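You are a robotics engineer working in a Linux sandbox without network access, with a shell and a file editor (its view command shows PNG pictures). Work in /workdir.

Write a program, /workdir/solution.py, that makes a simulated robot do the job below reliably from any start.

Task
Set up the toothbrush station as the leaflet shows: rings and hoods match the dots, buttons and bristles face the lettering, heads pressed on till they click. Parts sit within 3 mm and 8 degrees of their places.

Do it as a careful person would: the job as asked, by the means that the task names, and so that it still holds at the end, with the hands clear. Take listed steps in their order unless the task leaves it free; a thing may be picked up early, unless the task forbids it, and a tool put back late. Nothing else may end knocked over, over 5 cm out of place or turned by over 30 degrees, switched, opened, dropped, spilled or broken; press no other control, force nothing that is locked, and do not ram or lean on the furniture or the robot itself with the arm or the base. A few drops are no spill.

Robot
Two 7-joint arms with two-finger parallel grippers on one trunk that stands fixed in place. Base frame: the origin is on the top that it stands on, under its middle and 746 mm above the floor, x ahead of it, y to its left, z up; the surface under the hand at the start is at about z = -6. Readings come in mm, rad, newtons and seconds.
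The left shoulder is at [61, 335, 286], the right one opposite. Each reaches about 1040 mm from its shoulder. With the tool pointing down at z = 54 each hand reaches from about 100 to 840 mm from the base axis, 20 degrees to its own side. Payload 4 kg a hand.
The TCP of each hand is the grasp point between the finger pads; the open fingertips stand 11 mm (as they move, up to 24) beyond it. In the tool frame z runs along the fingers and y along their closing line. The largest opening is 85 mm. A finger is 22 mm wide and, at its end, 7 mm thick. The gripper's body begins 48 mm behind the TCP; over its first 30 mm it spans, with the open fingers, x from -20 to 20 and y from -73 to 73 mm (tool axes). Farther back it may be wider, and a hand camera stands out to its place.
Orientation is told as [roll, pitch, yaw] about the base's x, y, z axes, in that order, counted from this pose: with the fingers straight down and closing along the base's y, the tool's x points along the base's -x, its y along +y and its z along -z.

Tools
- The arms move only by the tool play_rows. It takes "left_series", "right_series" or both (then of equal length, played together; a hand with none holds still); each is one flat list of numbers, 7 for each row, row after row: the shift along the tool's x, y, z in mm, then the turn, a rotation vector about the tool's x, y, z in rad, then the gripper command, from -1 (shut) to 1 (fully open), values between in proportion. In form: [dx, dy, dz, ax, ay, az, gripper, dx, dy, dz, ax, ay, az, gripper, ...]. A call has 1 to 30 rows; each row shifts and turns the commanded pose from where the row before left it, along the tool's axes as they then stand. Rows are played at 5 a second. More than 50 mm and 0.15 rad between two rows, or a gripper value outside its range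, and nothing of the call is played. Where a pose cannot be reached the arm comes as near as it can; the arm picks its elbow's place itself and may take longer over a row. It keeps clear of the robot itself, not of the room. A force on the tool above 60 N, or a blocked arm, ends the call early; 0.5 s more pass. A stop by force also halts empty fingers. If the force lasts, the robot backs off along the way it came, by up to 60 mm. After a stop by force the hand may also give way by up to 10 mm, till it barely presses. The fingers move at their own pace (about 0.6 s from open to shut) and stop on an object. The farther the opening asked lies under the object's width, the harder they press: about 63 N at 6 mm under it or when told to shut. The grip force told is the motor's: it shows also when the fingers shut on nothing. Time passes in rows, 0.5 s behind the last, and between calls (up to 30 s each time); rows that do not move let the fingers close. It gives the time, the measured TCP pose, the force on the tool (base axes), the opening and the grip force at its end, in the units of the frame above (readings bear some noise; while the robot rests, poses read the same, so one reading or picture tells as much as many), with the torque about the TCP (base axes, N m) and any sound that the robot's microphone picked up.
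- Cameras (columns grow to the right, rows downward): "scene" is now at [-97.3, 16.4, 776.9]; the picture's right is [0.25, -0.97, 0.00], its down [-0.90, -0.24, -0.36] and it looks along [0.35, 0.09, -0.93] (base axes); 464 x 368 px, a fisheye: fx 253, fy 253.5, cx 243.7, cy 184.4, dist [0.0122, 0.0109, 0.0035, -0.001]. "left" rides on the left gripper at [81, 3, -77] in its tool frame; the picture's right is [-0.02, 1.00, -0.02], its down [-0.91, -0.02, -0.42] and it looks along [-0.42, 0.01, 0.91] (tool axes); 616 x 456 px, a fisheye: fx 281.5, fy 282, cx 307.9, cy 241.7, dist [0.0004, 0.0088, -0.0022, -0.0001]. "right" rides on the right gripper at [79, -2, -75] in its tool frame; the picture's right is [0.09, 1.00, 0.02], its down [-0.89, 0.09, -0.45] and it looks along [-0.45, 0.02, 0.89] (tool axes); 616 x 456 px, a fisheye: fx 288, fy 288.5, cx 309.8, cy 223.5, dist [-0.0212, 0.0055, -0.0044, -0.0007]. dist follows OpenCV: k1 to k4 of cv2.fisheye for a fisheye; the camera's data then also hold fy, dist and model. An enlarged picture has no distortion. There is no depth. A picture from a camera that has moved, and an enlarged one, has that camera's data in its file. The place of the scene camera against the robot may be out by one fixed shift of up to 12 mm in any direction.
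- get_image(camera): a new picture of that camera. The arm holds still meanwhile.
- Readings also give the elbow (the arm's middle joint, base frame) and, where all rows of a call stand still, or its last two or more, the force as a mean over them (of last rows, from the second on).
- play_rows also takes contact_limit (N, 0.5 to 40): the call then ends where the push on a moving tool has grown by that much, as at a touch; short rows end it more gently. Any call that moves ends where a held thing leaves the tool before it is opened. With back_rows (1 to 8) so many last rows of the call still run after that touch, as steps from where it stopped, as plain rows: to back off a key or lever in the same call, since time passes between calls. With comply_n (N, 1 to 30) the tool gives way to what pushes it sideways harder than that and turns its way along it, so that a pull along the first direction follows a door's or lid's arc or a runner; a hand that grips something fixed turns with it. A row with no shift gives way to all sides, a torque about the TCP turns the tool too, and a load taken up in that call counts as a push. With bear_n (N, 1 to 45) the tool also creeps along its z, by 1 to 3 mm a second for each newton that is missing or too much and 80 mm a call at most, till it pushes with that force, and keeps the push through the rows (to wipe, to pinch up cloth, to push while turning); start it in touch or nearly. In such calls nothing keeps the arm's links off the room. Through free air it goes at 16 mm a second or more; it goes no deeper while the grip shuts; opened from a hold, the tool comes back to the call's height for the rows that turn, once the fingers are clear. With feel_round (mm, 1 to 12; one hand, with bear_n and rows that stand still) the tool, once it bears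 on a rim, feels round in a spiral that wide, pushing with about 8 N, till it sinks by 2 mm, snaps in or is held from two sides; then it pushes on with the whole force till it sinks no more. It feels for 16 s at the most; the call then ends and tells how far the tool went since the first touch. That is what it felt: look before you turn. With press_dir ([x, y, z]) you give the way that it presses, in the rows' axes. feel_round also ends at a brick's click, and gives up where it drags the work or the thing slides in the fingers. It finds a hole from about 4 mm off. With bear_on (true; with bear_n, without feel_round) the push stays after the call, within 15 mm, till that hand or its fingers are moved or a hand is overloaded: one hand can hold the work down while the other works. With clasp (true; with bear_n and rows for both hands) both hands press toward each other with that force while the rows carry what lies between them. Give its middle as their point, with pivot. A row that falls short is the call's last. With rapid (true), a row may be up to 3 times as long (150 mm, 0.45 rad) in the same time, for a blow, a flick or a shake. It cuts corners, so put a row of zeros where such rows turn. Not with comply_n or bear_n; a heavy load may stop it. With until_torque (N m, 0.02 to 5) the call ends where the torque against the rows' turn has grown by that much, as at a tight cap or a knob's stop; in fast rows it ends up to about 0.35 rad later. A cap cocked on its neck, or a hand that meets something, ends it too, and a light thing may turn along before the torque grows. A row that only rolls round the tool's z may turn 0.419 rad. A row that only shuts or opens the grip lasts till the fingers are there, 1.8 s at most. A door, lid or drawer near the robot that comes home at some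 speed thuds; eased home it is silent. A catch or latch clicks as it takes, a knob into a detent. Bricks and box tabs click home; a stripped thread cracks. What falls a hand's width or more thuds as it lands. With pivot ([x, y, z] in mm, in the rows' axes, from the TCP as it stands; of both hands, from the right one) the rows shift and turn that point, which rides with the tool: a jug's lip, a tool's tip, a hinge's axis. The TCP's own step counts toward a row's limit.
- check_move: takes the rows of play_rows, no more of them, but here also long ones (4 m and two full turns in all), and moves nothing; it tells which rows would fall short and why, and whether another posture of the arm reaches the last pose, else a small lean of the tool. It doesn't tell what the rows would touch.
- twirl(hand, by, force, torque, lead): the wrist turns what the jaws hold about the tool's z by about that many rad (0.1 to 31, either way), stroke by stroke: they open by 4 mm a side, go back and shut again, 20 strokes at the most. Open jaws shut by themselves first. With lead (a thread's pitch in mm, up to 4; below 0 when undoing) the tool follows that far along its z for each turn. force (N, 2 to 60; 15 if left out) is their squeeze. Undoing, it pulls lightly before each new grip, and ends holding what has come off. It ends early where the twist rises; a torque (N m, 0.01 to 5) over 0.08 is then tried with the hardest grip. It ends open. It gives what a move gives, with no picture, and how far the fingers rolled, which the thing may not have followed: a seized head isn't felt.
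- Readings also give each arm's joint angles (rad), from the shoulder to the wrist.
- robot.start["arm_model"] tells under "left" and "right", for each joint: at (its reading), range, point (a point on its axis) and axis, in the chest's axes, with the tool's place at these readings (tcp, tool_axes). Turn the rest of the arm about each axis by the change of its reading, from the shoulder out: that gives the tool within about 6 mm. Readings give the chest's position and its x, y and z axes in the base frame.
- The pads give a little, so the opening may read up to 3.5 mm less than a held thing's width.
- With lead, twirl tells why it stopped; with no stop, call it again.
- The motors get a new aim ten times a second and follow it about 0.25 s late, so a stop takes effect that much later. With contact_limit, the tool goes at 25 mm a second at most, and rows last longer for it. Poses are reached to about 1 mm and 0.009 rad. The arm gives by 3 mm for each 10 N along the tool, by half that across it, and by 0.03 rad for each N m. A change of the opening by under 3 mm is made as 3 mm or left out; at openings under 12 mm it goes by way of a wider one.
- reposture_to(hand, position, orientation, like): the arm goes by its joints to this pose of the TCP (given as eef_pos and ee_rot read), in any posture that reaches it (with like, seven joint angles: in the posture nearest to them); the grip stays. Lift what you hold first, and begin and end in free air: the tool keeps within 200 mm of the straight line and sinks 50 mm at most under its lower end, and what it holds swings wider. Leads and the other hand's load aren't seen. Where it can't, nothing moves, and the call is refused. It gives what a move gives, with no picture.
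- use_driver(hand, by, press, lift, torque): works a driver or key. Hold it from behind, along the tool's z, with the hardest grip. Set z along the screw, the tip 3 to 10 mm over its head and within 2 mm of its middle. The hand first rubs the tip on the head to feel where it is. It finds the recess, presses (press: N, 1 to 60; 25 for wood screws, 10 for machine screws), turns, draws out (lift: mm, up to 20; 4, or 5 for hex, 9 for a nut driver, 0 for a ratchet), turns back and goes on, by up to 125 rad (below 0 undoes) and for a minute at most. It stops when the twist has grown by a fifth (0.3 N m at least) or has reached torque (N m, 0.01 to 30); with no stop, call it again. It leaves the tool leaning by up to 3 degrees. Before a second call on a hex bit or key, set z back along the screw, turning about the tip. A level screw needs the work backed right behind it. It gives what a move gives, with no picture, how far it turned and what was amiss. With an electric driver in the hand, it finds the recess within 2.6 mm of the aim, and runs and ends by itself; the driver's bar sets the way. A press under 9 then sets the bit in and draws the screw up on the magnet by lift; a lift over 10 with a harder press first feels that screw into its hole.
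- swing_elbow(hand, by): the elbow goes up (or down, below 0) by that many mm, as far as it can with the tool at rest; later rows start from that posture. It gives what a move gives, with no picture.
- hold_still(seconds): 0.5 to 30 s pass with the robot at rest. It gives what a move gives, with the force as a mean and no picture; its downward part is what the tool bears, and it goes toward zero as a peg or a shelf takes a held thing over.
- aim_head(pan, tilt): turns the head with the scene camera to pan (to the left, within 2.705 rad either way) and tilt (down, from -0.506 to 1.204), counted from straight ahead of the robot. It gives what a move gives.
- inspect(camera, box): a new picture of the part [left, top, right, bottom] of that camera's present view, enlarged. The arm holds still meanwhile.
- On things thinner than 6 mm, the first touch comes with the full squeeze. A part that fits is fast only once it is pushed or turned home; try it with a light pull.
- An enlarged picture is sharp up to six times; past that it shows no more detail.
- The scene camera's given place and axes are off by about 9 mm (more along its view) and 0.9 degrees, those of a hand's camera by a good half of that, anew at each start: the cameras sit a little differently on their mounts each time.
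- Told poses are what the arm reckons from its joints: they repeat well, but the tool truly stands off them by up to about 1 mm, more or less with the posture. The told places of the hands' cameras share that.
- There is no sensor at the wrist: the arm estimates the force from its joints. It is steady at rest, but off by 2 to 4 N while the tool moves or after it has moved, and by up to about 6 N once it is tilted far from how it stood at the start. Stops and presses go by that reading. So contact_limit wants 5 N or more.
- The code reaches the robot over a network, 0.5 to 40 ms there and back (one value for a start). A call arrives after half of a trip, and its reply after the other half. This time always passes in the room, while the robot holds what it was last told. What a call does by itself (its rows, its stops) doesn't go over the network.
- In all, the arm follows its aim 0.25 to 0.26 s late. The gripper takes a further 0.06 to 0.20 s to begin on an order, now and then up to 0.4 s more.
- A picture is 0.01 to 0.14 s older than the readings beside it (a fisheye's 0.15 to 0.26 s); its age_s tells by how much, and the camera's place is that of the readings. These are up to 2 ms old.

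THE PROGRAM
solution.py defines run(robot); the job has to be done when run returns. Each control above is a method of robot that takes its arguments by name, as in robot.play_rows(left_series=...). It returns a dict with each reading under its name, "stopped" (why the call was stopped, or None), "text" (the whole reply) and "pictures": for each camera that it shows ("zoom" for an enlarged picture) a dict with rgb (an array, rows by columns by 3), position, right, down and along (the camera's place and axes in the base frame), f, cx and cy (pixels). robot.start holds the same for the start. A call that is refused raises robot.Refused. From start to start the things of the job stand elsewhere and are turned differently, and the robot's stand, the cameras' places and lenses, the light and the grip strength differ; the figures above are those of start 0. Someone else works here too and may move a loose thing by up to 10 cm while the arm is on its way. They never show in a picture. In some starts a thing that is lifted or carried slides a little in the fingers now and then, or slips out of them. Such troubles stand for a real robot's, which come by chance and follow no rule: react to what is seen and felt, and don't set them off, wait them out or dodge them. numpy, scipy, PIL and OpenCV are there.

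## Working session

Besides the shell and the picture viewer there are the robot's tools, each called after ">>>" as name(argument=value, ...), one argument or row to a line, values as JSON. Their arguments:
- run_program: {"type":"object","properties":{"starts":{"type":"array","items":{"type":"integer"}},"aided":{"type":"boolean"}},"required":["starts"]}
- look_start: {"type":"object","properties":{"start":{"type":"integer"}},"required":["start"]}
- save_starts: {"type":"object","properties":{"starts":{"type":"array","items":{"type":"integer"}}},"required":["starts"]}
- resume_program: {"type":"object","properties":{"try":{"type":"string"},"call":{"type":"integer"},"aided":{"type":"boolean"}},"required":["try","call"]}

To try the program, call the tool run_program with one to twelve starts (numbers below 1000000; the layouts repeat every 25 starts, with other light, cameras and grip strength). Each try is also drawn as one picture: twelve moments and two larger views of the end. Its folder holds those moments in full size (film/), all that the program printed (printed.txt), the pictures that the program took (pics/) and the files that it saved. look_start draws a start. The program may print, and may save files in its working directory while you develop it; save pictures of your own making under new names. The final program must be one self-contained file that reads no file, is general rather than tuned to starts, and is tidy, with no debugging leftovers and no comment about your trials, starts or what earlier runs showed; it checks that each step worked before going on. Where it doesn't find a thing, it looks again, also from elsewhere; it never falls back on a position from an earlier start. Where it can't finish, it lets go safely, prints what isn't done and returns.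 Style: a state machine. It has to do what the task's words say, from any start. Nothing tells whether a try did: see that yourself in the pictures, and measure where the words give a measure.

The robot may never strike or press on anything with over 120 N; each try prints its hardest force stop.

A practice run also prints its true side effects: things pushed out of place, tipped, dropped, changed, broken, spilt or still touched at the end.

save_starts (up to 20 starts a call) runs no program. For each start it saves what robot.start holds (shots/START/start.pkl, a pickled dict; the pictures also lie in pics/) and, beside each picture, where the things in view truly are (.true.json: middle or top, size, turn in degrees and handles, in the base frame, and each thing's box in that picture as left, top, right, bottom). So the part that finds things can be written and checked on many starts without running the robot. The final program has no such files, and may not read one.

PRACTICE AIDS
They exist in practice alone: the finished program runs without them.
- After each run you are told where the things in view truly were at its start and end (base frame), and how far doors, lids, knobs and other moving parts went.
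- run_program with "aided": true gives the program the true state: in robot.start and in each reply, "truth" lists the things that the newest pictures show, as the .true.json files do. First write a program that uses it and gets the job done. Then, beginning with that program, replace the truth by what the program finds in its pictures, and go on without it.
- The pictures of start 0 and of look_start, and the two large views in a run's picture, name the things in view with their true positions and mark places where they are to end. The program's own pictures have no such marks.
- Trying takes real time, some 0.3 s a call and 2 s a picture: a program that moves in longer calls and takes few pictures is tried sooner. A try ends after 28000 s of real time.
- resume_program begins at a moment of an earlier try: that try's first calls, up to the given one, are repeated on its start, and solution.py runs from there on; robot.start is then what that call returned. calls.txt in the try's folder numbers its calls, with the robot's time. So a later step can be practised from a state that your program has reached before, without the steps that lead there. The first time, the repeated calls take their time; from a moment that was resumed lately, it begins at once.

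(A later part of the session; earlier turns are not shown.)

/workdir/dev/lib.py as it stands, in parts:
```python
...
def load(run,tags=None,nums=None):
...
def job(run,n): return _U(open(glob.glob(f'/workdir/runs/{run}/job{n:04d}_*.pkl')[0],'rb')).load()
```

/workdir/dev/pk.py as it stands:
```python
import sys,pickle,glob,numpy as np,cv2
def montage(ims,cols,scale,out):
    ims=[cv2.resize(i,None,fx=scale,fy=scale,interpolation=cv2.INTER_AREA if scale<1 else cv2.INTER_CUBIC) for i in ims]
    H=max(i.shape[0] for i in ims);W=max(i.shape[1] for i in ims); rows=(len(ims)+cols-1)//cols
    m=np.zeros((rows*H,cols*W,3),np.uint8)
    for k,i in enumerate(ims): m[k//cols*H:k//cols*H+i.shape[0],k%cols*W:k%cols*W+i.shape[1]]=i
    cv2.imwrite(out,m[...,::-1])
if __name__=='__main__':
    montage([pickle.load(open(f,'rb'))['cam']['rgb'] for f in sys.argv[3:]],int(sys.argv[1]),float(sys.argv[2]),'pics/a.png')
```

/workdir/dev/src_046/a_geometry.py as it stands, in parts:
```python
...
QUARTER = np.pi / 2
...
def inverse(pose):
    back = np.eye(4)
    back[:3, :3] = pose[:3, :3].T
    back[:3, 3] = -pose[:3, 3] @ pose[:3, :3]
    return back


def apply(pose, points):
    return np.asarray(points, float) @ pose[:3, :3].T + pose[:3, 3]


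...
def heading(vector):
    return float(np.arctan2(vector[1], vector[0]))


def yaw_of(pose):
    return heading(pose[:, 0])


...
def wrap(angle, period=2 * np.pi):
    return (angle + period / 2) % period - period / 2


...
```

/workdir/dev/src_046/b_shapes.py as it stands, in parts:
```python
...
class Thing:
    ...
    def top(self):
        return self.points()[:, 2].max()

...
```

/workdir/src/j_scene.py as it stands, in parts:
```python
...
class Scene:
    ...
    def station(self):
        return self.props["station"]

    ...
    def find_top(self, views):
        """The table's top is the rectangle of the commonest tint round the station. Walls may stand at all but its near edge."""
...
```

```bash
cd /workdir; cat src/g_hand.py src/h_arm.py src/i_plan.py
```

```text
# ---------------------------------------------------------------- the hand's body

FULL_OPENING = 85.0


def hand_pose(position, azimuth, tilt=0.0):
    """The tool pointing down with its camera toward azimuth; a tilt above 0 lowers the camera."""
    return standing(position, azimuth) @ turn(Y * tilt) @ turn(X * np.pi)


def tip_reach(opening):
    """How far the fingertips stand beyond the TCP."""
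    return np.sqrt(57.0 ** 2 - (opening / 2 - 6) ** 2) - 32.7


@functools.lru_cache(None)
def finger_solids(opening):
    inner, tip = opening / 2, tip_reach(opening)
    elbow = 69 - 7 * (opening / FULL_OPENING) ** 2
    solids = []
    for side in (-1, 1):
        def plate(half, *section):
            return np.array([(x, side * y, z) for x in (-half, half) for y, z in section])

        pad = side * inner, side * (inner + 7.5)
        solids += [
            Solid("pad", corners((-11, 11), pad, (tip - 38, tip - 3.5)), corners((-7.5, 7.5), pad, [tip])),
            Solid("back", plate(8, (inner + 7, tip - 3), (inner + 14, tip - 6), (inner + 14, tip - 40),
                                (inner + 7, tip - 40))),
            Solid("knuckle", plate(13.5, (inner + 1, tip - 38), (inner + 14, tip - 37), (inner + 30, tip - 43),
                                   (inner + 33, tip - 52), (inner + 1, tip - 52))),
            Solid("link", plate(19.5, (inner + 19, tip - 51), (inner + 24, tip - 44), (inner + 32, tip - 47),
                                (elbow + 6, -88), (elbow - 6, -94))),
            Solid("link", plate(19.5, (inner + 1, tip - 40), (inner + 13, tip - 40), (inner + 14, tip - 48),
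                                (20, -80), (7, -76)))]
    return solids


PALM = Solid("palm", corners((-19, 19), (-22, 22), [-49]), corners((-19, 19), (-42, 42), (-75, -100)))
BODY_SOLIDS = [
    PALM,
    lathe("wrist", (-92, 38), (-260, 40), (-330, 48)),
    Solid("plug", corners((-58, -33), (-18, 18), (-83, -122))),
    Solid("camera", corners((62, 98), (-16, 16), (-76, -118))),
    Solid("visor", corners((30, 78), (-46, 46), (-133, -175)))]


@functools.lru_cache(None)
def hand_skin(opening):
    """Points all over the hand, in the tool's frame."""
    return np.vstack([solid.skin(8 if solid.paint == "link" else 4) for solid in finger_solids(opening)]
                     + [solid.skin(12) for solid in BODY_SOLIDS])


def lowest_point(pose, opening):
    return (hand_skin(round(opening)) @ pose[2, :3]).min() + pose[2, 3]
# ---------------------------------------------------------------- an arm

ROW_TIME = 0.2
TRAVEL_Z = 330.0
GIVE = 0.33  # mm for each newton along the tool
TOLD_ZERO = np.diag([-1.0, 1.0, -1.0])


class Halted(Exception):
    """A move ended before its goal."""


class Arm:
    """One arm with its hand camera. aim is the commanded pose of the tool, pose the measured one."""

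    def __init__(self, robot, name):
        self.robot = robot
        self.name = name
        model = robot.start["arm_model"][name]
        axes, points = np.array(model["axis"]), np.array(model["point"])
        self.shoulder = np.array(robot.start["chest position"]) + (*points[0, :2], points[1, 2])
        self.side = np.sign(self.shoulder[1])
        links = np.diff([points[1], points[3], points[5], model["tcp"]], axis=0)
        self.links = norm(links)
        self.senses = np.sign([axes[0, 2], 1, 1, 1, axes[4] @ links[1], 1, axes[6] @ links[2]])
        self.asked = FULL_OPENING
        self.clicks = 0
        self.failed = []
        picture = robot.start["pictures"][name]
        self.camera = Camera(name, picture)
        self.read(robot.start)
        self.aim = self.pose
        self.mount = inverse(self.pose) @ told_pose(picture)

    def read(self, reply):
        self.pose = shift(reply[f"{self.name}_eef_pos"] + self.camera.bias)
        self.pose[:3, :3] = Rotation.from_euler("xyz", reply[f"{self.name}_ee_rot"]).as_matrix() @ TOLD_ZERO
        self.force = np.array(reply.get(f"{self.name}_mean force", reply[f"{self.name}_ft_force"]))
        self.opening = reply[f"{self.name}_opening"]
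        self.squeeze = reply[f"{self.name}_gripper_force"]
        self.joints = np.array(reply[f"{self.name}_joint angles"]) * self.senses
        self.text = reply["text"]
        self.clicks += any(sound in self.text.partition("heard:")[2] for sound in ("snap", "click"))

    def wrist(self, pose):
        """Where the wrist is at a pose of the tool, seen from the shoulder."""
        return pose[:3, 3] - pose[:3, 2] * self.links[2] - self.shoulder

    def posture(self, pose, strict=True):
        """The joint angles that reach a pose with the elbow straight up; if strict, None near a limit."""
        wrist = self.wrist(pose)
        upper, fore, _ = self.links
        span, pan = np.clip(norm(wrist), upper - fore + 1, upper + fore - 1), heading(wrist)
        lift = np.arccos(unit(wrist)[2]) - np.arccos((upper ** 2 + span ** 2 - fore ** 2) / (2 * upper * span))
        bend = np.arccos((span ** 2 - upper ** 2 - fore ** 2) / (2 * upper * fore))
        rest = inverse(turn(Z * pan) @ turn(Y * (lift + bend))) @ pose @ turn(Z * np.pi)
        twist, nod, roll = heading(rest[:, 2]), lean_of(rest), np.arctan2(rest[2, 1], -rest[2, 0])
        elbow = self.shoulder[:2] + upper * np.sin(lift) * unit(wrist[:2])
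        at_mast = self.side * wrist[1] < -275 and abs(pan) > 1.42 or norm(elbow - (-100, 0)) < 90
        within = (norm(wrist[:2]) > 90 and not at_mast and abs(pan) < 2.6 and 0.35 < bend < 2.49 and abs(twist) < 2.2
                  and 0.15 < nod < 1.95 and abs(roll) < 2.95)
        return np.array([pan, lift, 0.0, bend, twist, nod, roll]) if within or not strict else None

    def reached(self, posture):
        """The tool's pose at these joint angles."""
        pan, lift, swivel, bend, twist, nod, roll = posture
        upper, fore, tool = (Z * length for length in self.links)
        return (standing(self.shoulder, pan) @ turn(Y * lift) @ standing(upper, swivel) @ turn(Y * bend)
                @ standing(fore, twist) @ turn(Y * nod) @ standing(tool, roll + np.pi))

    def overhead(self, pose):
        """The pose at travel height above this one, leaning less if the wrist needs that; None out of reach."""
        pose = at_height(pose, TRAVEL_Z)
        for share in (0, 0.15, 0.3):
            option = pose @ turn(np.cross(pose[2, :3], Z) * share)
            if self.posture(option) is not None:
                return option
        return None

    def arc(self, goal, least=0):
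        """Poses at travel height, from above the tool to above a goal, that keep every joint in its range."""
        start, goal = (at_height(pose, TRAVEL_Z) if self.overhead(pose) is None else self.overhead(pose)
                       for pose in (self.aim, goal))
        first, last = self.posture(start, strict=False), self.posture(goal, strict=False)
        change = last - first
        way = abs(change[0]) * max(norm(self.wrist(pose)[:2]) for pose in (start, goal))
        angle = max(abs(change[6] - change[0]), abs(change[4]))
        count = max(least, way / 40, norm((goal - start)[:3, 3]) / 35, angle / 0.12)
        return [at_height(self.reached(posture), TRAVEL_Z) for posture in np.linspace(first, last, int(count) + 2)]

    def rows(self, poses, speed, turn_speed):
        """Rows that lead from the commanded pose through poses in straight lines."""
        rows, last = [], self.aim
        for pose in poses:
            way, twist = pose[:3, 3] - last[:3, 3], rotvec(inverse(last) @ pose)
            count = int(max(norm(way) / speed, norm(twist) / turn_speed) / ROW_TIME + 0.999)
            for index in range(count):
                axes = (last @ turn(twist * index / count))[:3, :3]
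                rows.append([*(way @ axes / count), *(twist / count)])
            last = pose
        return rows

    def series(self, rows):
        command = np.clip(2 * self.asked / FULL_OPENING - 1, -1, 1)
        return {f"{self.name}_series": [float(value) for row in rows for value in (*row, command)]}

    def play(self, rows, goal, **options):
        """Plays rows that end at goal. Returns whether the tool got there."""
        for first in range(0, len(rows), 30):
            reply = self.robot.play_rows(**self.series(rows[first:first + 30]), **options)
            self.read(reply)
            if reply["stopped"] or "out of reach" in self.text:
                self.aim = self.pose
                return False
        arrived = norm((goal - self.pose)[:3, 3]) < 30
        self.aim = goal if arrived else self.pose
        return arrived

    def move(self, *poses, speed=240.0, turn_speed=0.73, settle=0):
        if not self.play(self.rows(poses, speed, turn_speed) + [np.zeros(6)] * settle, poses[-1]):
            raise Halted(self.text)

    def back_off(self):
        """Takes the hand away from the mast or the arm's own column, and brings the elbow up again."""
        away = min(((self.aim[:3, 3] - post) * (1, 1, 0) for post in (self.shoulder, X * -40)), key=norm)
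        goal = shift(20 * (unit(away) + Z)) @ self.aim
        self.play(self.rows([goal], 150, 0.3), goal)
        with contextlib.suppress(self.robot.Refused):
            self.read(self.robot.swing_elbow(hand=self.name, by=200))

    def feel(self, pose):
        """Goes straight down toward a pose. Returns whether it was stopped on the way, as by a touch."""
        if self.play(self.rows([pose], 25, 0.3), pose, contact_limit=8):
            return False
        self.aim = at_height(pose, self.pose[2, 3])
        return True

    def bear(self, force):
        """Goes down till the tool presses with about that force."""
        for _ in range(3):
            if self.force[2] < force - 6:
                self.move(shift(Z * -GIVE * (force - self.force[2])) @ self.aim, speed=15)

    def ease(self):
        """Takes the pressure off the tool."""
        self.move(at_height(self.aim, self.pose[2, 3]), speed=30)

    def grip(self, opening):
        self.asked = opening
        self.play([np.zeros(6)], self.aim)

    def swing(self, pose, posture=None, splits=3):
        """Goes to a pose by the joints, which brings the elbow up. A way that is refused is halved."""
        posture = self.posture(pose, strict=False) if posture is None else posture
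        angles = Rotation.from_matrix(pose[:3, :3] @ TOLD_ZERO).as_euler("xyz")
        try:
            reply = self.robot.reposture_to(hand=self.name, position=(pose[:3, 3] - self.camera.bias).tolist(),
                                            orientation=angles.tolist(), like=(posture * self.senses).tolist())
        except self.robot.Refused:
            if not splits:
                raise
            halfway = (self.joints + posture) / 2
            self.swing(at_height(self.reached(halfway), (self.aim + pose)[2, 3] / 2), halfway, splits - 1)
            self.swing(pose, posture, splits - 1)
        else:
            self.read(reply)
            self.aim = self.pose if reply["stopped"] else pose
            if reply["stopped"]:
                raise Halted(self.text)

    def manages(self, poses):
        """Whether rows would get the tool through these poses."""
        rows = self.rows(poses[::-(len(poses) // 30 + 1)][::-1], 1e4, 20)
        return not rows or "fall short" not in self.robot.check_move(**self.series(rows))["text"]

    def follow(self, poses, loaded=False):
        """Goes along a way. Where the upper arm stands upright, rows let the elbow wander: an empty hand swings then."""
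        postures = np.array([self.posture(pose, strict=False) for pose in (self.aim, *poses)])
        wanders = (np.abs(self.joints - postures[0]).max() > 0.4
                   or (postures[:, 1].min() < 0.15 and np.ptp(postures[:, 0]) > 0.1))
        if not self.manages(poses) if loaded else wanders:
            height = max(TRAVEL_Z, *(pose[2, 3] for pose in poses))
            self.move(at_height(poses[0], height))
            with contextlib.suppress(self.robot.Refused):
                self.swing(at_height(poses[-1], height))
            poses = [*(at_height(pose, height) for pose in self.arc(poses[-1])), poses[-1]]
        self.move(*poses, settle=2)

    def viewpoint(self, target, distance, azimuth, tilt):
        """The tool's pose at which the camera looks straight at a target from that far."""
        pose = hand_pose((0, 0, 0), azimuth, tilt)
        lens = pose @ self.mount
        return shift(target - lens[:3, 2] * distance - lens[:3, 3]) @ pose

    def before_lens(self, points):
        return apply(inverse(self.pose @ self.mount @ self.camera.correction), points)

    def faces(self, point):
        """Whether a point lies well within the camera's field."""
        right, down, _ = unit(self.before_lens(point))
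        return abs(right) < 0.64 and abs(down) < 0.5

    def solids(self):
        return [solid.moved(self.pose) for solid in (PALM, *finger_solids(round(self.opening)))]

    def look(self, points):
        """A view of the room round these points."""
        if apart(self.aim, self.pose, 1.7, 0.013):
            self.aim = self.pose
        reply = self.robot.inspect(camera=self.name, box=self.camera.box(self.before_lens(points)))
        return View(self.camera, reply["pictures"]["zoom"], self.solids())
# ---------------------------------------------------------------- choosing a grasp

TILTS = (0.0, -0.25, 0.25, -0.5, 0.5, -0.65, 0.65, -0.8, 0.8, -2.35, 2.35)
SPARE_TILTS = tuple(side * tilt for tilt in (1.05, 1.3, QUARTER, 1.85, 2.1, 2.6, 2.9) for side in (-1, 1)) + (np.pi,)
CANTS = (-0.2, 0.2, -0.35, 0.35)
ROOM_TO_LEAN = np.array([[-200.0, -640.0], [600.0, 470.0]])

# The tool's azimuth in a part's frame (None: whichever is level), the width between the pads, the point between them.
# roll turns the grip about the part's x.
Grip = collections.namedtuple("Grip", "azimuth width point cost roll", defaults=[0])
GRIPS = {
    "timer": [Grip(0, 24, (0, 0, 65), 0)],
    "beaker": [Grip(0, 53.5, (0, 0, 66), 0)],
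    "ring": [Grip(0, 21.4, (0, 0, 4.4), 0)],
    "tray": [Grip(0, 31.6, (x, 0, 36), abs(x) / 10) for x in (0, -30, 30)],
    "hood": [Grip(0, 22.5, (0, 0, 17), 0), Grip(QUARTER, 19.3, (0, 0, 17), 0)],
    "handle": [Grip(quarters * QUARTER, (29, 26)[quarters % 2] - narrowing, (0, 0, z), cost + (1.5, 0)[quarters % 2])
               for z, narrowing, cost in ((105, 0, 0), (119, 0.8, 1.5), (129, 2.2, 3)) for quarters in range(4)],
    "head": [Grip(side * QUARTER, 11.5, (0, 0, 63), 0) for side in (-1, 1)],
}
# Grips that do for setting a part down elsewhere, though not for seating it.
SPARE_GRIPS = {
    "timer": [Grip(0, 24, (0, 0, 7), 1)],
    "ring": [Grip(azimuth, 8.8, (0, 0, 4.4), 2, QUARTER) for azimuth in (0, np.pi)],
    "hood": [Grip(azimuth, 29, (0, 0, 14.5), 2, QUARTER) for azimuth in (0, np.pi)],
    "beaker": [Grip(0, 48, (0, 0, 16), 1)],
    "tray": [Grip(azimuth, width, (47, 0, 17), 1, roll) for azimuth in (0, np.pi) for width, roll in ((31, 0), (34, QUARTER))],
    "handle": [Grip(quarters * QUARTER, (29, 26)[quarters % 2], (0, 0, z), 2) for z in (25, 65) for quarters in range(4)],
    "head": [Grip(0, 15.5, (0, -4.6, 63), 3), Grip(np.pi, 15.5, (0, -4.6, 63), 3), Grip(None, 11.8, (0, 0, 27), 6)],
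}

# pose is the tool's in the part's frame.
Grasp = collections.namedtuple("Grasp", "cost pose width spare")
# spin turns the part's frame into the one that the grasp is counted from.
Hold = collections.namedtuple("Hold", "cost spin opening")
NO_HOLD = Hold(np.inf, None, None)


class Move(collections.namedtuple("Move", "cost arm part spin grasp goal width opening")):
    """How a part gets to a goal pose. grasp is the tool's pose in the part's frame, turned by spin."""

    @property
    def pick(self):
        return self.part.pose @ self.spin @ self.grasp

    @property
    def clearance(self):
        """How far above the pick the open fingers are clear of the part."""
        return self.part.top + 8 - lowest_point(self.pick, self.opening)


def centred(held, grasp):
    """A part's pose in the tool's frame once the pads have squared it and brought it to their middle."""
    planned = inverse(grasp)
    return shift((held - planned)[:3, 3] * (1, 0, 1)) @ planned


class Prism:
    """The upright block with rounded corners that holds some points and all below them.

    berth is the room to be left round it for being known only roughly."""

    def __init__(self, points, berth=0.0):
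        flat = points[:, :2].astype(np.float32)
        centre, size, angle = cv2.minAreaRect(flat)
        spare = max(size[0] * size[1] - cv2.contourArea(cv2.convexHull(flat)), 0)
        self.centre = np.array(centre)
        self.axes = turn(Z * np.radians(angle))[:2, :2]
        self.corner = min(np.sqrt(spare / (4 - np.pi)), min(size) / 2)
        self.core = np.array(size) / 2 - self.corner
        self.top = points[:, 2].max()
        self.berth = berth
        self.bounds = [*(flat.min(0) - berth - 18).tolist(), *(points.max(0) + berth + (18, 18, 7)).tolist()]

    def beside(self, points):
        offsets = np.abs((points[..., :2] - self.centre) @ self.axes) - self.core
        return norm(np.maximum(offsets, 0)) + np.minimum(offsets.max(-1), 0) - self.corner - self.berth

    def gap(self, points):
        """The least room between the block and points; heights are known well and count double."""
        above = 2 * (points[:, 2] - self.top) - self.berth
        low = above < 30
        return np.maximum(self.beside(points[low]), above[low]).min(initial=30.0)


def crowding(points, prisms):
    """The cost of coming so near to things; infinite at a touch."""
    (near, right, bottom), (far, left, _) = points.min(0).tolist(), points.max(0).tolist()
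    cost = 0.0
    for prism in prisms:
        low_x, low_y, high_x, high_y, high_z = prism.bounds
        if low_x < far and low_y < left and near < high_x and right < high_y and bottom < high_z:
            gap = prism.gap(points)
            if gap < 1.5:
                return np.inf
            cost += (max(14 - gap, 0) / 7) ** 2
    return cost


def route(arm, goal, body, prisms, least, via=()):
    """Poses from above the tool to above a goal, just so high that body (tool frame) passes over all things."""
    poses = arm.arc(goal)
    if len(via):
        knots = np.vstack([arm.aim[:3, 3], via, goal[:3, 3]])[:, :2]
        ways = np.r_[0, np.cumsum(norm(np.diff(knots, axis=0)))]
        poses = arm.arc(goal, ways[-1] / 35)
        for pose, way in zip(poses, np.linspace(0, ways[-1], len(poses))):
            pose[:2, 3] = [np.interp(way, ways, column) for column in knots.T]
    heights = []
    for pose in poses:
        points = apply(pose, body)
        rise = least - points[:, 2].min()
        for prism in prisms:
            rise = max(rise, prism.top + 22 - points[prism.beside(points) < 35, 2].min(initial=np.inf))
        while rise < 0 and arm.posture(shift(Z * rise) @ pose) is None:
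            rise += 15
        heights.append(pose[2, 3] + rise)
    heights[0], heights[-1] = max(heights[0], arm.aim[2, 3]), max(heights[-1], goal[2, 3])
    steps = np.arange(len(poses))
    heights = (heights - 50 * np.abs(steps - steps[:, None])).max(1)
    return [at_height(pose, z) for pose, z in zip(poses, heights)]


def strain(arm, pose):
    """The cost of an arm's posture at a pose, to which it comes straight down; infinite out of reach."""
    overhead = None if arm.posture(pose) is None else arm.overhead(pose)
    if overhead is None:
        return np.inf
    above = [at_height(pose, min(pose[2, 3] + rise, 290)) for rise in (50, 110)]
    postures = [arm.posture(between) for between in (pose, *above, overhead)]
    if any(posture is None for posture in postures):
        return np.inf
    _, _, _, bend, twist, _, roll = np.array(postures).T
    wrist = (arm.wrist(pose) + arm.shoulder)[:2]
    low, high = np.minimum(ROOM_TO_LEAN[0], pose[:2, 3] - 40), np.maximum(ROOM_TO_LEAN[1], pose[:2, 3] + 40)
    if np.ptp(roll) > 2 or (wrist < low).any() or (wrist > high).any():
        return np.inf
    lean = np.pi - lean_of(pose)
    return (np.interp(bend.max(), (2.3, 2.42, 2.5), (0, 0.5, 3)) + 2 * max(0.9 - bend.min(), 0) + 2 * max(np.abs(roll).max() - 2.2, 0)
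            + max(np.abs(twist).max() - 1.0, 0) + norm(arm.wrist(pose)) / 500 + 0.2 * abs(roll[0])
            + 1.5 * lean + 0.5 * (lean > 0.1) + 20 * max(lean - 0.85, 0)
            + 6 * sum(not apart(pose, failed, 30, 0.4) for failed in arm.failed))


def grasps_of(part, spare):
    """The ways to hold a part that keep it clear of the palm; with spare also those that can't seat it."""
    skin = np.vstack([solid.skin(8) for solid in part.shape.solids])
    level = heading(part.pose[2, :3])
    found = []
    for grip in GRIPS[part.kind] + SPARE_GRIPS.get(part.kind, []) * spare:
        if grip.point[2] > 125 and lean_of(part.pose) > 0.6:
            continue  # a lying handle would slip out of a grip on its tapered end
        width = grip.width * part.scale
        azimuths = (level, level + np.pi) if grip.azimuth is None else (grip.azimuth,)
        for azimuth, tilt in itertools.product(azimuths, TILTS + SPARE_TILTS * spare):
            pose = (shift(np.array(grip.point) * part.scale) @ turn(X * grip.roll) @ hand_pose((0, 0, 0), azimuth, tilt)
                    @ shift(Z * (11 - tip_reach(width))))
            if not PALM.holds(apply(inverse(pose), skin)).any():
                found.append(Grasp(grip.cost, pose, width, grip not in GRIPS[part.kind] or tilt not in TILTS))
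    return found


def overreach(pose, width, part):
    """How far the tool has to be raised from a pose so that the fingers, open or shut, stay above a part's foot."""
    return max(part.bottom + 2 - min(lowest_point(pose, width + room) for room in (0, 20)), 0)


def raised(grasp, part):
    """A grasp drawn up just so far that the fingers don't reach under the part."""
    return grasp._replace(pose=shift(part.pose[2, :3] * overreach(part.pose @ grasp.pose, grasp.width, part)) @ grasp.pose)


@functools.lru_cache(None)
def spins(kind):
    return np.array([turn(Z * 2 * np.pi * index / SYMMETRY[kind]) for index in range(SYMMETRY[kind])])


def best_hold(arm, part, grasp, prisms):
    """How an arm can best shut or open its hand on a part with a grasp."""
    turns = spins(part.kind)
    poses = part.pose @ turns @ grasp.pose
    options = []
    for index in np.flatnonzero((np.abs(poses[:, 2, 1]) < 0.36) & (poses[:, 2, 2] < -0.55)):
        lack = overreach(poses[index], grasp.width, part)
        pose = shift(Z * lack) @ poses[index]
        if lack < 14:
            options.append((strain(arm, pose) + 15 * abs(pose[2, 1]), turns[index], pose))
    best = NO_HOLD
    for cost, spin, pose in sorted(options, key=lambda option: option[0]):
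        if cost >= best.cost:
            break
        sight = np.linspace(part.middle, (pose @ arm.mount)[:3, 3] + Z * 20, 24)[3:]
        cost += min(crowding(sight, prisms), 30 / part.shape.radius)
        for room, extra in ((14, 0), (7, 0.7)):
            opening = round(grasp.width + room + 20 * abs(pose[2, 1]))
            total = cost + extra + crowding(apply(pose, hand_skin(opening)), prisms)
            best = Hold(total, spin, opening) if total < best.cost else best
    return best


def plan_move(part, goals, obstacles, stops=(), seating=True):
    """The first Move of the cheapest sequence that brings a part to one of the goals, or None.

    On its way the part may be set down at stops. obstacles holds the prisms for each arm."""
    poses = [*goals, *stops]
    spare = bool(stops) or not seating
    grasps = grasps_of(part, spare)
    off_centre = [grasp._replace(pose=grasp.pose @ shift(X * x), spare=True) for grasp in grasps for x in (-6, 6)]
    canted = [Grasp(grasp.cost, grasp.pose @ shift(Z * 11) @ turn(X * cant) @ shift(Z * -11), grasp.width + 8 * abs(cant), True)
              for grasp in grasps for cant in CANTS]
    for some in (grasps, off_centre, canted)[:3 if spare else 1]:
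        ways = [(arm, grasp, best_hold(arm, part, grasp, obstacles[arm])) for arm in obstacles for grasp in some]
        ways = [(arm, grasp, pick) for arm, grasp, pick in ways if pick.cost < np.inf]
        if ways:
            break
    else:
        return None
    ways += [(arm, grasp, NO_HOLD) for arm in obstacles for grasp in grasps
             if stops and not any(arm is way[0] and grasp is way[1] for way in ways)]
    holds = [[NO_HOLD if seating and grasp.spare and index < len(goals) else best_hold(arm, part.at(pose), grasp, obstacles[arm])
              for arm, grasp, _ in ways] for index, pose in enumerate(poses)]
    costs = np.array([[hold.cost for hold in row] for row in holds])
    efforts = np.array([5 + grasp.cost for _, grasp, _ in ways])
    onward = np.where(np.arange(len(poses)) < len(goals), 0, np.inf)[:, None]
    for _ in range(3):
        onward = np.minimum(onward, (costs + efforts + (costs + onward).min(0)).min(1, keepdims=True))
    spots = np.array(poses)[:, None, :3, 3]
    way = norm(spots - part.middle) + seating * norm(spots - spots[0])
    totals = efforts + [pick.cost for *_, pick in ways] + way / 200 + costs + onward
    if totals.min() == np.inf:
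        return None
    where, which = np.unravel_index(totals.argmin(), totals.shape)
    arm, grasp, pick = ways[which]
    goal = poses[where] @ holds[where][which].spin
    grasp = raised(raised(grasp, part.at(part.pose @ pick.spin)), part.at(goal))
    return Move(totals.min(), arm, part, pick.spin, grasp.pose, goal, grasp.width, pick.opening)


def rock(arm, foot, axis, cycles, twist=0.0, rise=0.0, swivel=0.0):
    """Rocks a held handle about an axis through its foot while turning it, raising it or swivelling it to and fro."""
    arm.move(*(shift(foot + Z * rise * share) @ turn(axis * 0.06 * np.sin(2 * np.pi * cycles * share))
               @ turn(Z * (twist * share + swivel * np.sin(6 * np.pi * share))) @ shift(-foot) @ arm.aim
               for share in np.linspace(0, 1, 8 * cycles + 1)))


def untwist(handle, rack):
    """The turn that frees a handle, which jams in its socket unless it stands about square; 0 if it is free."""
    askew = wrap(yaw_of(handle.pose) - yaw_of(rack.pose), np.pi)
    askew, play = (askew, 0.25) if abs(askew) < 1 else (wrap(askew, QUARTER), 0.07)
    return -askew - 0.04 * np.sign(askew) if abs(askew) > play else 0.0
```

```bash
cd /workdir; cat dev/lib.py dev/hook.py build.py; cat src/c_view.py; ls runs | tr '\n' ' '; ls shots | tr '\n' ' '; df -h /workdir | tail -1
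```

```text
import glob,pickle,sys,time
sys.path.insert(0,'/workdir/dev')
for _f in sorted(glob.glob('/workdir/src/*.py')): exec(compile(open(_f).read(),_f,'exec'))
from pk import montage
np.set_printoptions(precision=2,suppress=True,linewidth=200)
def raw(run):
    return [pickle.load(open(f,'rb')) for f in sorted(glob.glob(f'/workdir/runs/{run}/v*.pkl'))]
def survey(i):
    V=raw(f'007_start{i}')[:36]; cams={}
    for v in V:
        if 'dist' in v['cam']: cams.setdefault(v['hand'],Camera(v['hand'],v['cam']))
    views=[]
    for v in V:
        if 'dist' not in v['cam']:
            w=View(cams[v['hand']],v['cam']); w.tag=v['tag']; w.read=v['read']; views.append(w)
    truth={}
    for v in V:
        for t in v['truth']: truth[(t['name'],tuple(np.round(np.array(t['centre'])/6)))]=t
    T=[]
    for t in truth.values():
        if not any(u['name']==t['name'] and norm(np.array(u['centre'])-t['centre'])<4 for u in T): T.append(t)
    return cams,views,T
_C={}
def load(run,tags=None,nums=None):
    out=[]
    for f in sorted(glob.glob(f'/workdir/runs/{run}/v*.pkl')):
        n=int(f[-8:-4])
        if nums is not None and n not in nums: continue
        d=pickle.load(open(f,'rb'))
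        if tags is not None and not any(t in d['tag'] for t in tags): continue
        d['cam']['rgb']=cv2.imdecode(d['cam']['rgb'],1)
        c=Camera.__new__(Camera); c.name=d['hand']; c.correction=d['correction']; c.white=d['white']; c.bias=d.get('bias',np.zeros(3))
        v=View(c,d['cam'],[s.moved(d['pose']) for s in (PALM,*finger_solids(round(d['opening'])))]); v.raw=d['cam']['rgb']; v.tag=d['tag']; v.number=n; v.truth=d['truth']; v.tool=d['pose']; v.opening=d['opening']; out.append(v)
    return out
def label(im,t):
    im=np.ascontiguousarray(im); cv2.putText(im,t,(5,24),0,0.8,(255,255,0),2); return im
def gain(im): return np.clip(im*(200/np.percentile(im,99)),0,255).astype(np.uint8)
def draw(v,things,blockers=(),crop=None,size=300,text=''):
    im=gain(v.raw); k=1; o=np.zeros(2)
    if crop is not None:
        u=v.project(crop); c=(u.min(0)+u.max(0))/2; h=np.ptp(u,axis=0).max()*0.6+6; k=size/(2*h); o=c-h
    else: k=size/im.shape[0]
    im=cv2.warpAffine(v.raw,np.array([[k,0,-o[0]*k],[0,k,-o[1]*k]]),(size,size),flags=cv2.INTER_LINEAR); im=gain(im)
    for t in things:
        e=contour(t,v,blockers)
        for u,p in zip((v.project(e.points)-o)*k,e.painted): cv2.circle(im,tuple((u*8).round().astype(int).tolist()),6,(255,0,255) if p else(0,255,255),-1,cv2.LINE_AA,3)
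    cv2.putText(im,text,(3,14),0,0.45,(255,255,0),1); return im
def tpose(t): return standing([t['centre'][0],t['centre'][1],t['foot_top_z'][0]],np.radians(t['yaw']))@shift((0,1.75*('head' in t['name']),0))
def tthing(t,s):
    w=t['name'].split(); return Thing(w[-1],s,tpose(t),w[0] if w[-1] in('ring','hood') else None)
def tri(obs):
    A=np.zeros((3,3)); b=np.zeros(3)
    for v,u in obs:
        d=unit(v.pose[:3,:3]@np.r_[(np.array(u)-v.centre)/v.focal,1]); M=np.eye(3)-np.outer(d,d); A+=M; b+=M@v.eye
    return np.linalg.solve(A,b)
def onz(v,u,z):
    d=v.pose[:3,:3]@np.r_[(np.array(u)-v.centre)/v.focal,1]; return v.eye+d*(z-v.eye[2])/d[2]
class _U(pickle.Unpickler):
    def persistent_load(s,n): return globals()[n]
Scene.vacated=[]; Scene.walls=[]; Scene.top=Prism(corners(*TABLE.T,[0]))
def job(run,n): return _U(open(glob.glob(f'/workdir/runs/{run}/job{n:04d}_*.pkl')[0],'rb')).load()
import pickle,time
_LOG=open('log.txt','w'); _N=[0,0]
np.set_printoptions(precision=2,suppress=True,linewidth=200)
def log(*a): print(*a,file=_LOG,flush=True)
class Spy:
    def __init__(s,robot):
        s._r=robot; s.start=robot.start; s.Refused=robot.Refused; s.truth=robot.start.get('truth')
    def __getattr__(s,k):
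        f=getattr(s._r,k)
        def g(**kw):
            try: r=f(**kw)
            except s.Refused as e:
                log('   REFUSED',k,e); raise
            _N[0]+=1; s.last=r
            if r.get('pictures'): s.truth=r.get('truth')
            h=kw.get('hand') or ('left' if 'left_series' in kw else 'right')
            ex=[l for l in r['text'].split('\n') if l and not l.startswith(('t:','left_','right_','chest','head pan','left joints','right joints'))]
            if h+'_eef_pos' in r:
                o={a:b for a,b in kw.items() if 'series' not in a and a not in('position','orientation','like','hand')}
                log('   #%d %.1f'%(_N[0],r['t']),k[:4],len(kw.get(h+'_series',[]))//7,o or '',h[0],r[h+'_eef_pos'],r[h+'_ee_rot'],'F',r[h+'_ft_force'],'Tz',r[h+'_ft_torque'][2],'o',r[h+'_opening'],r[h+'_gripper_force'],'q',np.round(r[h+'_joint angles'],1).tolist(),r['stopped'] or '',ex or '')
            elif k=='check_move' and 'every row' not in r['text']: log('   #%d'%_N[0],r['text'][:400])
            return r
        return g
_look=Arm.look
def _spy_look(self,points):
    v=_look(self,points); r=self.robot.last; c=dict(r['pictures']['zoom']); v.number=_N[0]
    c['rgb']=cv2.imencode('.png',c['rgb'])[1]
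    pickle.dump(dict(cam=c,hand=self.name,pose=self.pose,opening=self.opening,truth=r.get('truth'),correction=self.camera.correction,bias=self.camera.bias,white=self.camera.white,tag=getattr(self,'tag','')),open('v%04d.pkl'%_N[0],'wb'))
    log('   look #%d'%_N[0],getattr(self,'tag',''))
    return v
Arm.look=_spy_look
def _ps(P): return '(%.1f %.1f %.1f | %.1f° lean %.1f°)'%(*P[:3,3],np.degrees(yaw_of(P)),np.degrees(lean_of(P)))
_J=[None]
def _vs(th):
    c=[t for t in (_J[0].robot.truth or []) if t['name'].endswith(str(th))]
    if not c: return ''
    t=min(c,key=lambda t:norm(th.middle-t['centre']))
    if norm(th.middle-t['centre'])>20 and th.kind in('head','handle','beaker'): return ''
    return ' TRUTH-err %s %.1f° tilt %s'%(np.round(th.middle-t['centre'],1),np.degrees(wrap(yaw_of(th.pose)-np.radians(t['yaw']),2*np.pi/SYMMETRY[th.kind]))*(SYMMETRY[th.kind]<3),t['tilt'])
def _wrap(name):
    f=getattr(Job,name)
    def g(self):
        _J[0]=self
        for a in self.arms: a.tag=name.upper()+(' '+self.move.part.kind if self.move else '')
        log('>>',name.upper(),'#%d'%_N[0]); t=time.process_time()
        K=self.scene.things() if self.scene else []; U=self.unexamined() if self.scene else []; H=self.held; P=None if H is None else self.place; I=[(s,s.part) for s in self.seats if s.part and not s.inspected]
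        try: r=f(self)
        except Exception as e: log('!! EXC',name,'#%d'%_N[0],type(e).__name__,[l for l in str(e).split('\n') if not l.startswith(('t:','left_','right_','chest','head pan','left joints','right joints'))]); raise
        m=self.move
        try:
          if name in('find','search'):
              for th in self.scene.things() if self.scene else ():
                  if th not in K: log(' =' if self.surveys==1 and name=='find' else '!! found' if th in self.scene.parts else ' =',th,_ps(th.pose),np.round(th.scale,3) if th not in self.scene.parts else '',_vs(th))
              for kind,colour in self.missing() if self.scene else ():
                  log('!! missing',kind,colour,[(t['centre'],t['tilt']) for t in self.robot.truth or [] if t['name'].endswith((colour+' ' if colour else '')+kind) and all(norm(p.middle-t['centre'])>10 for p in self.scene.parts)])
          if name=='choose' and r.name=='APPROACH': log('==','#%d'%_N[0],m.part,'' if self.seat else 'TWIST' if self.scene.rack_of(m.part.at(m.goal)) else 'DETOUR !!',m.arm.name,'cost %.1f'%m.cost,'tilt %.2f %.2f'%(np.pi-lean_of(m.pick),np.pi-lean_of(m.goal@m.grasp)),'w %.1f'%m.width,m.opening,'grasp',m.grasp[:3,3],_ps(m.part.pose),'cpu %.1f'%(time.process_time()-t))
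          if name=='examine': log(' * examine',[(_ps(p.pose),_vs(p)) for p in U[:1]],'rack',_ps(self.scene.props['rack'].pose) if 'rack' in self.scene.props else '')
          if name=='aim':
              D=self.held; log(' * aim',m.part,'foot',(D-H)[:3,3],'rot',np.degrees(rotvec(D@inverse(H))),_AG[0],_vs(m.part),'goal',(self.goal-m.goal)[:3,3])
          if name in('insert','press'): log(' *',name,m.part,(m.arm.pose-P)[:3,3],r.name,'clicks',m.arm.clicks)
          if name=='inspect':
              for s,p in I:
                  G=s.goal(self.scene.station); log(' * inspect',p,'OK' if s.part else 'BAD !!',p.middle-p.at(G).middle,'%.1f° lean %.1f°'%(np.degrees(wrap(yaw_of(p.pose)-yaw_of(G),2*np.pi/SYMMETRY[p.kind])),np.degrees(lean_of(p.pose))),getattr(p,'ag',0),_vs(p))
          if r.name in('SEARCH','RECOVER','SURVEY') and name!='prepare' or (name,r.name) in(('verify','INSPECT'),('insert','AIM'),('approach','CHOOSE')): log('!!',name,'->',r.name,'#%d'%_N[0],m and m.part,[str(p) for p in self.lost])
          if name in('choose','aim','press','inspect','search','recover'):
              R=self.robot; self.robot=None
              for a in self.arms: a.robot=None
              try: open('job%04d_%s.pkl'%(_N[0],r.name),'wb').write(_dumps(self))
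              finally:
                  self.robot=R
                  for a in self.arms: a.robot=R
        except Exception:
          import traceback; log('!! HOOK',traceback.format_exc())
        return r
    setattr(Job,name,g)
import io
class _P(pickle.Pickler):
    def persistent_id(s,o):
        if isinstance(o,type) and globals().get(o.__name__) is o: return o.__name__
class _U(pickle.Unpickler):
    def persistent_load(s,n): return globals()[n]
def _dumps(o): b=io.BytesIO(); _P(b).dump(o); return b.getvalue()
if 'Job' in globals():
    for _s in State:
        if hasattr(Job,_s.name.lower()): _wrap(_s.name.lower())
    _fr=Scene.find_rack
    def _fr2(self,*a):
        o=self.props.get('rack'); _fr(self,*a); n=self.props.get('rack'); log(' * rack',n and _ps(n.pose),'SAME' if n is o else '')
    Scene.find_rack=_fr2
    _track=Scene.track
    def _tr(self,th,*a,**k):
        P=th.pose; r=_track(self,th,*a,**k); log(' * track',th,r,(th.pose-P)[:3,3],'%.1f°'%np.degrees(wrap(yaw_of(th.pose)-yaw_of(P))),_AG[0],_vs(th)); return r
    Scene.track=_tr
if 'run' in globals(): run2=run
def run(robot):
    robot=Spy(robot); t0=time.time()
    try: run2(robot)
    except Exception:
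        import traceback; print(traceback.format_exc()[-300:]); log(traceback.format_exc())
    log('wall',time.time()-t0,'cpu',time.process_time())
def load_job(robot,path):
    j=_U(open('/workdir/runs/'+path,'rb')).load(); j.robot=robot
    for a in j.arms: a.robot=robot; a.read(robot.start); a.aim=a.pose if norm((a.aim-a.pose)[:3,3])>14 else a.aim
    _N[0]=int(path.split('job')[-1][:4])
    return j
_play=Arm.play
def _pl(self,rows,goal,**o):
    r=_play(self,rows,goal,**o)
    if norm(np.array(rows).ravel())>0: log('     err',self.name[0],self.tag.replace(' ','_'),len(rows),'feel' if o else 'move',int(r),*np.round((self.pose-goal)[:3,3],1),*np.round(rotvec(self.pose@inverse(goal))*1000))
    return r
Arm.play=_pl
_AG=[0]; _ag=agreement
def agreement(th,*a,**k):
    r=_ag(th,*a,**k); _AG[0]=th.ag=np.array(r); return r
import glob,sys
parts=[open(f).read().rstrip('\n') for f in sorted(glob.glob('/workdir/src/*.py'))+sys.argv[1:]]
open('/workdir/solution.py','w').write('\n\n\n'.join(parts)+'\n')
import runpy
assert callable(runpy.run_path('/workdir/solution.py')['run'])
# ---------------------------------------------------------------- pictures

# Vivid paints: hue and its spread in degrees, least saturation.
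HUES = {"red": (351, 22, 0.5), "yellow": (285, 13, 0.7), "green": (218, 33, 0.33), "blue": (126, 27, 0.38),
        "pink": (26, 17, 0.28), "wood": (310, 16, 0.33)}
# Pale paints: redness, blueness and their spread, range of brightness.
GREYS = {"white": (0.07, -0.06, 0.11, -1.0, 2.0), "cream": (0.11, -0.27, 0.17, -1.7, 2.0),
         "bright": (0.07, -0.06, 0.11, 0.2, 2.0), "black": (0.05, -0.02, 0.17, -9.0, -0.8),
         "dark": (0.05, -0.02, 0.13, -9.0, -0.3)}


def sample(image, pixels):
    """Interpolates an image at pixels[..., (column, row)]; zero outside of it."""
    flat = np.asarray(pixels, np.float32).reshape(-1, 2)
    count = len(flat)
    padded = np.zeros((count // 1024 + 1, 1024, 2), np.float32)
    padded.reshape(-1, 2)[:count] = np.clip(flat, -9, 9999)
    values = cv2.remap(image, padded, None, cv2.INTER_LINEAR).astype(np.float32)
    return values.reshape(-1, *image.shape[2:])[:count].reshape(np.shape(pixels)[:-1] + image.shape[2:])


def tone_of(rgb):
    """Logarithmic colour: redness and blueness against green, and brightness."""
    level = np.log(np.asarray(rgb, np.float32) + 6)
    return np.stack([level[..., 0] - level[..., 1], level[..., 2] - level[..., 1], level.mean(-1)], -1)


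def ramp(value, zero, one):
    return np.clip((value - zero) / (one - zero), 0, 1)


def likenesses(tone):
    """For each paint, how much tones look like it. They are counted from the tone of the station's top."""
    red, blue, light = cv2.split(tone)
    saturation, angle = cv2.cartToPolar(red, blue, angleInDegrees=True)
    for paint, (hue, spread, vivid) in HUES.items():
        off = 180 - np.abs(np.abs(angle - hue) - 180)
        yield paint, ramp(off, spread + 5, spread - 5) * ramp(saturation, 0.75 * vivid, 1.25 * vivid)
    for paint, (redness, blueness, spread, too_dark, too_light) in GREYS.items():
        yield paint, (ramp(cv2.magnitude(red - redness, blue - blueness), spread + 0.03, spread - 0.03)
                      * ramp(light, too_dark - 0.15, too_dark + 0.15) * ramp(light, too_light + 0.15, too_light - 0.15))


class Camera:
    """What is known of one camera: its lens, the errors of its mount and of its arm, its colour cast."""

    def __init__(self, name, picture):
        self.name = name
        self.focal = np.array([picture["f"], picture["fy"]])
        self.centre = np.array([picture["cx"], picture["cy"]])
        self.distortion = np.array(picture["dist"])
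        self.size = np.array(picture["rgb"].shape[1::-1])
        self.correction = np.eye(4)
        self.bias = np.zeros(3)
        self.white = np.zeros(3, np.float32)

    def project(self, points):
        """The fisheye picture's pixels for points that are given in the camera's frame."""
        radial = np.maximum(norm(points[:, :2]), 1e-9)
        angle = np.minimum(np.arctan2(radial, points[:, 2]), 1.3)
        bent = angle * (1 + (angle[:, None] ** np.array([2, 4, 6, 8])) @ self.distortion)
        return points[:, :2] * (bent / radial)[:, None] * self.focal + self.centre

    def box(self, points):
        """The square of the fisheye picture round such points."""
        pixels = self.project(points)
        half = np.clip(np.ptp(pixels, axis=0).max() / 2, 30, self.size[1] / 2 - 20)
        middle = np.clip((pixels.min(0) + pixels.max(0)) / 2, half, self.size - half)
        return [float(v) for v in (*(middle - half), *(middle + half))]


def told_pose(picture):
    pose = shift(picture["position"])
    axes = np.array([picture["right"], picture["down"], picture["along"]]).T
    pose[:3, :3] = Rotation.from_matrix(axes).as_matrix()
    return pose


class View:
    """An enlarged (pinhole) picture. screens are the solids of the robot that stand in it."""

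    def __init__(self, camera, picture, screens=()):
        self.camera = camera
        self.told = told_pose(picture)
        self.focal = picture["f"]
        self.centre = np.array([picture["cx"], picture["cy"]])
        self.rgb = cv2.GaussianBlur(picture["rgb"], (0, 0), 0.8)
        self.size = np.array(self.rgb.shape[1::-1])
        self.screens = list(screens)
        self.settle()

    def settle(self):
        """Takes over what is now known of the camera."""
        self.put(shift(self.camera.bias) @ self.told @ self.camera.correction)
        self.layers = {}

    def put(self, pose):
        lens = np.array([[self.focal, 0, self.centre[0]], [0, self.focal, self.centre[1]], [0, 0, 1]])
        self.pose, self.eye, self.matrix = pose, pose[:3, 3], lens @ inverse(pose)[:3]

    def moved(self, change):
        twin = copy.copy(self)
        twin.put(change @ self.pose)
        twin.screens = [solid.moved(change) for solid in self.screens]
        return twin

    def layer(self, paint):
        """How much each pixel looks like a paint, from 0 to 255; "clear" is 255 where no screen stands.

        Black that fringes a screen counts as a part of it."""
        if not self.layers:
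            clear = self.layers["clear"] = np.full(self.rgb.shape[:2], 255, np.uint8)
            for solid in self.screens:
                cv2.fillConvexPoly(clear, cv2.convexHull(self.project(solid.points).astype(np.int32)), 0)
            tone = tone_of(self.rgb) - self.camera.white
            clear[(cv2.distanceTransform(clear, cv2.DIST_L2, 3) < min(0.1 * self.focal, 50)) & (tone[..., 2] < -0.65)] = 0
            for name, share in likenesses(tone):
                self.layers[name] = (share * clear).astype(np.uint8)
        return self.layers[paint]

    def share(self, paint, pixels):
        return sample(self.layer(paint), pixels) / 255

    def brightness(self, points):
        return tone_of(sample(self.rgb, self.project(points)))[..., 2]

    def project(self, points):
        image = points @ self.matrix[:, :3].T + self.matrix[:, 3]
        return image[..., :2] / np.maximum(image[..., 2:], 1.0)

    def contains(self, pixels, margin=2):
        return ((pixels >= margin) & (pixels < self.size - 1 - margin)).all(-1)

    def shows(self, points):
        return self.share("clear", self.project(points)) > 0.5

    def pixels_per_mm(self, points):
        return self.focal / np.maximum(points @ self.matrix[2, :3] + self.matrix[2, 3], 1.0)
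002_start3 003_start3 004_start3 005_start3 007_start0 007_start1 007_start2 007_start3 007_start4 007_start5 007_start6 007_start7 007_start8 007_start9 008_start2 008_start7 009_start0 009_start1 009_start2 009_start27 009_start3 009_start5 010_start2 010_start7 010_start8 011_start7 012_start7 013_start7 014_start7 016_start26 016_start30 017_start26 017_start28 018_start26 019_start26 020_start26 021_start28 022_start28 023_start25 023_start27 023_start28 024_start28 025_start25 025_start26 025_start27 025_start29 025_start30 025_start31 026_start31 028_start25 028_start27 028_start28 028_start30 028_start31 028_start32 029_start31 030_start25 030_start27 030_start28 030_start30 030_start32 030_start33 030_start34 031_start27 031_start30 032_start30 033_start30 034_start25 034_start26 034_start27 034_start28 034_start29 034_start31 034_start32 034_start34 035_start25 035_start27 035_start28 035_start30 036_start51 036_start53 036_start54 036_start56 036_start57 036_start58 036_start59 037_start50 037_start52 037_start55 037_start59 037_start78 037_start81 038_start10 038_start11 038_start12 038_start13 038_start14 039_start35 039_start36 039_start37 039_start39 040_start37 041_start37 042_start37 043_start37 044_start37 045_start37 046_start15 046_start16 046_start17 046_start18 046_start19 046_start61 047_start20 047_start21 047_start22 047_start23 047_start24 047_start62 048_start23 0 1 2 25 26 27 28 29 3 30 31 32 33 34 4 5 53 55 6 7 78 8 80 9 /dev/vda        252G   23G   59G  28% /
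```

```bash
cd /workdir; cat > dev/t50.py <<'E'
from lib import *
import lib
last={}
for d in sorted(glob.glob('/workdir/runs/0*_start*')):
    r=d.split('/')[-1]; js=sorted(glob.glob(d+'/job*APPROACH.pkl'))
    if js and int(js[0].split('job')[-1][:4])<250 and glob.glob(d+'/v00[01]*.pkl'): last[int(r.split('start')[1])%25]=(r,int(js[0].split('job')[-1][:4]))
if __name__=='__main__':
  for k in sorted(last):
    r,n=last[k]; j=job(r,n); s=j.scene; st=s.station.pose
    I=inverse(st)
    def rel(t): 
        if t is None: return '-'
        P=I@t.pose; return '(%4.0f %4.0f %4.0f)'%(*P[:2,3],np.degrees(yaw_of(P)))
    V=load(r,['SURVEY'],range(n)); s.find_top(V)
    c=apply(I,np.r_[s.top.centre,0]); ang=wrap(heading(s.top.axes[:,0])-yaw_of(st),QUARTER)
    print(k,r,'station (%4.0f %4.0f %4.0f)'%(*st[:2,3],np.degrees(yaw_of(st))),'in station frame: robot (%4.0f %4.0f)'%tuple(I[:2,3]),'top (%4.0f %4.0f %3.0f)'%(*c[:2],np.degrees(ang)),'leaf',rel(s.props.get('leaflet')),'rack',rel(s.props.get('rack')),'board',rel(s.props.get('board')))
E
cd dev; time python t50.py
```

```text
0 037_start50 station ( 295  -10  -93) in station frame: robot (   7 -295) top (  -7   70  -0) leaf (-101  192    3) rack (-277 -120  171) board ( 366   83 -158)
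1 036_start51 station ( 277 -155  -99) in station frame: robot (-112 -297) top (   3   68  -0) leaf (  19  188    1) rack (-332  -18 -179) board ( 340   -7 -173)
2 037_start52 station ( 268  -86 -102) in station frame: robot ( -30 -280) top (   4   65   0) leaf ( -25  175    4) rack (-293  -39  180) board ( 326    6 -175)
3 037_start78 station ( 270  -58  -99) in station frame: robot ( -14 -276) top (  -5   50   3) leaf ( -58  145    3) rack (-321  -66   -1) board ( 326   12 -166)
4 036_start54 station ( 310  -31  -79) in station frame: robot ( -88 -299) top (   2   68   1) leaf ( -68  190  -10) rack (-208 -164  178) board ( 326    4 -179)
5 037_start55 station ( 286   20  -87) in station frame: robot (   3 -286) top (   5   59   1) leaf ( -90  132   11) rack (-347    8    4) board ( 347   38  179)
6 037_start81 station ( 280  -69  -99) in station frame: robot ( -22 -287) top (  -5   68  -0) leaf ( -65  190   -6) rack (-301 -138  168) board ( 321  -12 -173)
7 036_start57 station ( 243  -48  -88) in station frame: robot ( -56 -242) top (  -1   73   7) leaf ( -10  155    9) rack (-326  -40  169) board ( 315   48 -176)
8 036_start58 station ( 311  -16  -85) in station frame: robot ( -41 -308) top (  -8   56  -1) leaf ( -49  164   -3) rack (-353   10  159) board ( 337   -3  173)
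9 037_start59 station ( 306    4  -87) in station frame: robot ( -14 -305) top (  -9   70  -0) leaf ( -23  165    1) rack (-372  -46   10) board ( 345    5  174)
10 039_start35 station ( 337  -21  -91) in station frame: robot ( -13 -337) top (   6   51   5) leaf ( -44  164   10) rack (-231 -151 -175) board ( 364   10  169)
11 046_start61 station ( 283    8  -84) in station frame: robot ( -23 -282) top (   1   43   0) leaf ( -11  330  176) rack (-357  -28  167) board ( 318  -13  178)
12 047_start62 station ( 299   80  -94) in station frame: robot ( 100 -293) top (  15   64   8) leaf ( -67  166   10) rack (-327  -61   24) board ( 331   70 -161)
13 038_start13 station ( 337  123 -108) in station frame: robot ( 221 -283) top (  20   53   6) leaf ( -43  120    1) rack (-298  -22  -28) board ( 335   16 -178)
14 039_start39 station ( 313   51  -82) in station frame: robot (   5 -317) top (  -1   58   0) leaf ( -13  161   -2) rack (-307   24   16) board ( 311   10 -177)
15 046_start15 station ( 343  -84  -78) in station frame: robot (-153 -319) top (  -5   65  -0) leaf (-117  191  -11) rack (-373  -66 -175) board ( 320   12  178)
16 046_start16 station ( 347  147  -96) in station frame: robot ( 183 -330) top (   9   51  -5) leaf (  33  153   -9) rack (-337  -86  177) board ( 292  -74 -179)
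17 046_start17 station ( 355   15  -99) in station frame: robot (  71 -349) top (  23   46   0) leaf (  80  149    3) rack (-264 -157  175) board ( 331  -22  179)
18 046_start18 station ( 283 -114  -85) in station frame: robot (-139 -271) top (  -4   64  -0) leaf ( -43  191   -8) rack (-265 -155  176) board ( 310   16  174)
19 046_start19 station ( 304 -122  -84) in station frame: robot (-156 -288) top (   7   48  -3) leaf ( -67  155   -4) rack (-391  -14 -169) board ( 336  -18  176)
20 047_start20 station ( 301    1  -85) in station frame: robot ( -24 -300) top (   8   66   0) leaf ( -17  177   -6) rack (-300  -17 -178) board ( 315    9  176)
21 047_start21 station ( 310   26 -105) in station frame: robot ( 103 -294) top (  -3   61   0) leaf ( -37  196    6) rack (-365  -73 -173) board ( 302   -7 -176)
22 047_start22 station ( 271  219  -84) in station frame: robot ( 188 -293) top (   3   61   0) leaf ( -31  198   -9) rack (-367    5   35) board ( 344  -76 -178)
24 047_start24 station ( 350   47 -109) in station frame: robot ( 161 -314) top ( -13   34   6) leaf (-122   96    8) rack (-324 -174 -166) board ( 301   -3 -173)
real	0m41.983s
user	0m39.484s
sys	0m0.800s
```

```bash
cd /workdir; cp solution.py dev/solution_047.py; cat > solution.py <<'E'
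import pickle
def run(robot):
    out=[]
    for pan,tilt in ((-1.6,0.5),(-0.8,0.2),(-0.8,0.8),(0,0.4),(0,1.1),(0.9,0.5),(-2.6,0.7),(2.4,0.7)):
        robot.aim_head(pan=pan,tilt=tilt)
        robot.hold_still(seconds=0.5)
        out.append(robot.get_image(camera="scene")["pictures"]["scene"])
    pickle.dump(dict(pics=out,start={k:v for k,v in robot.start.items()}),open('room.pkl','wb'))
E
```

```text
(no output)
```

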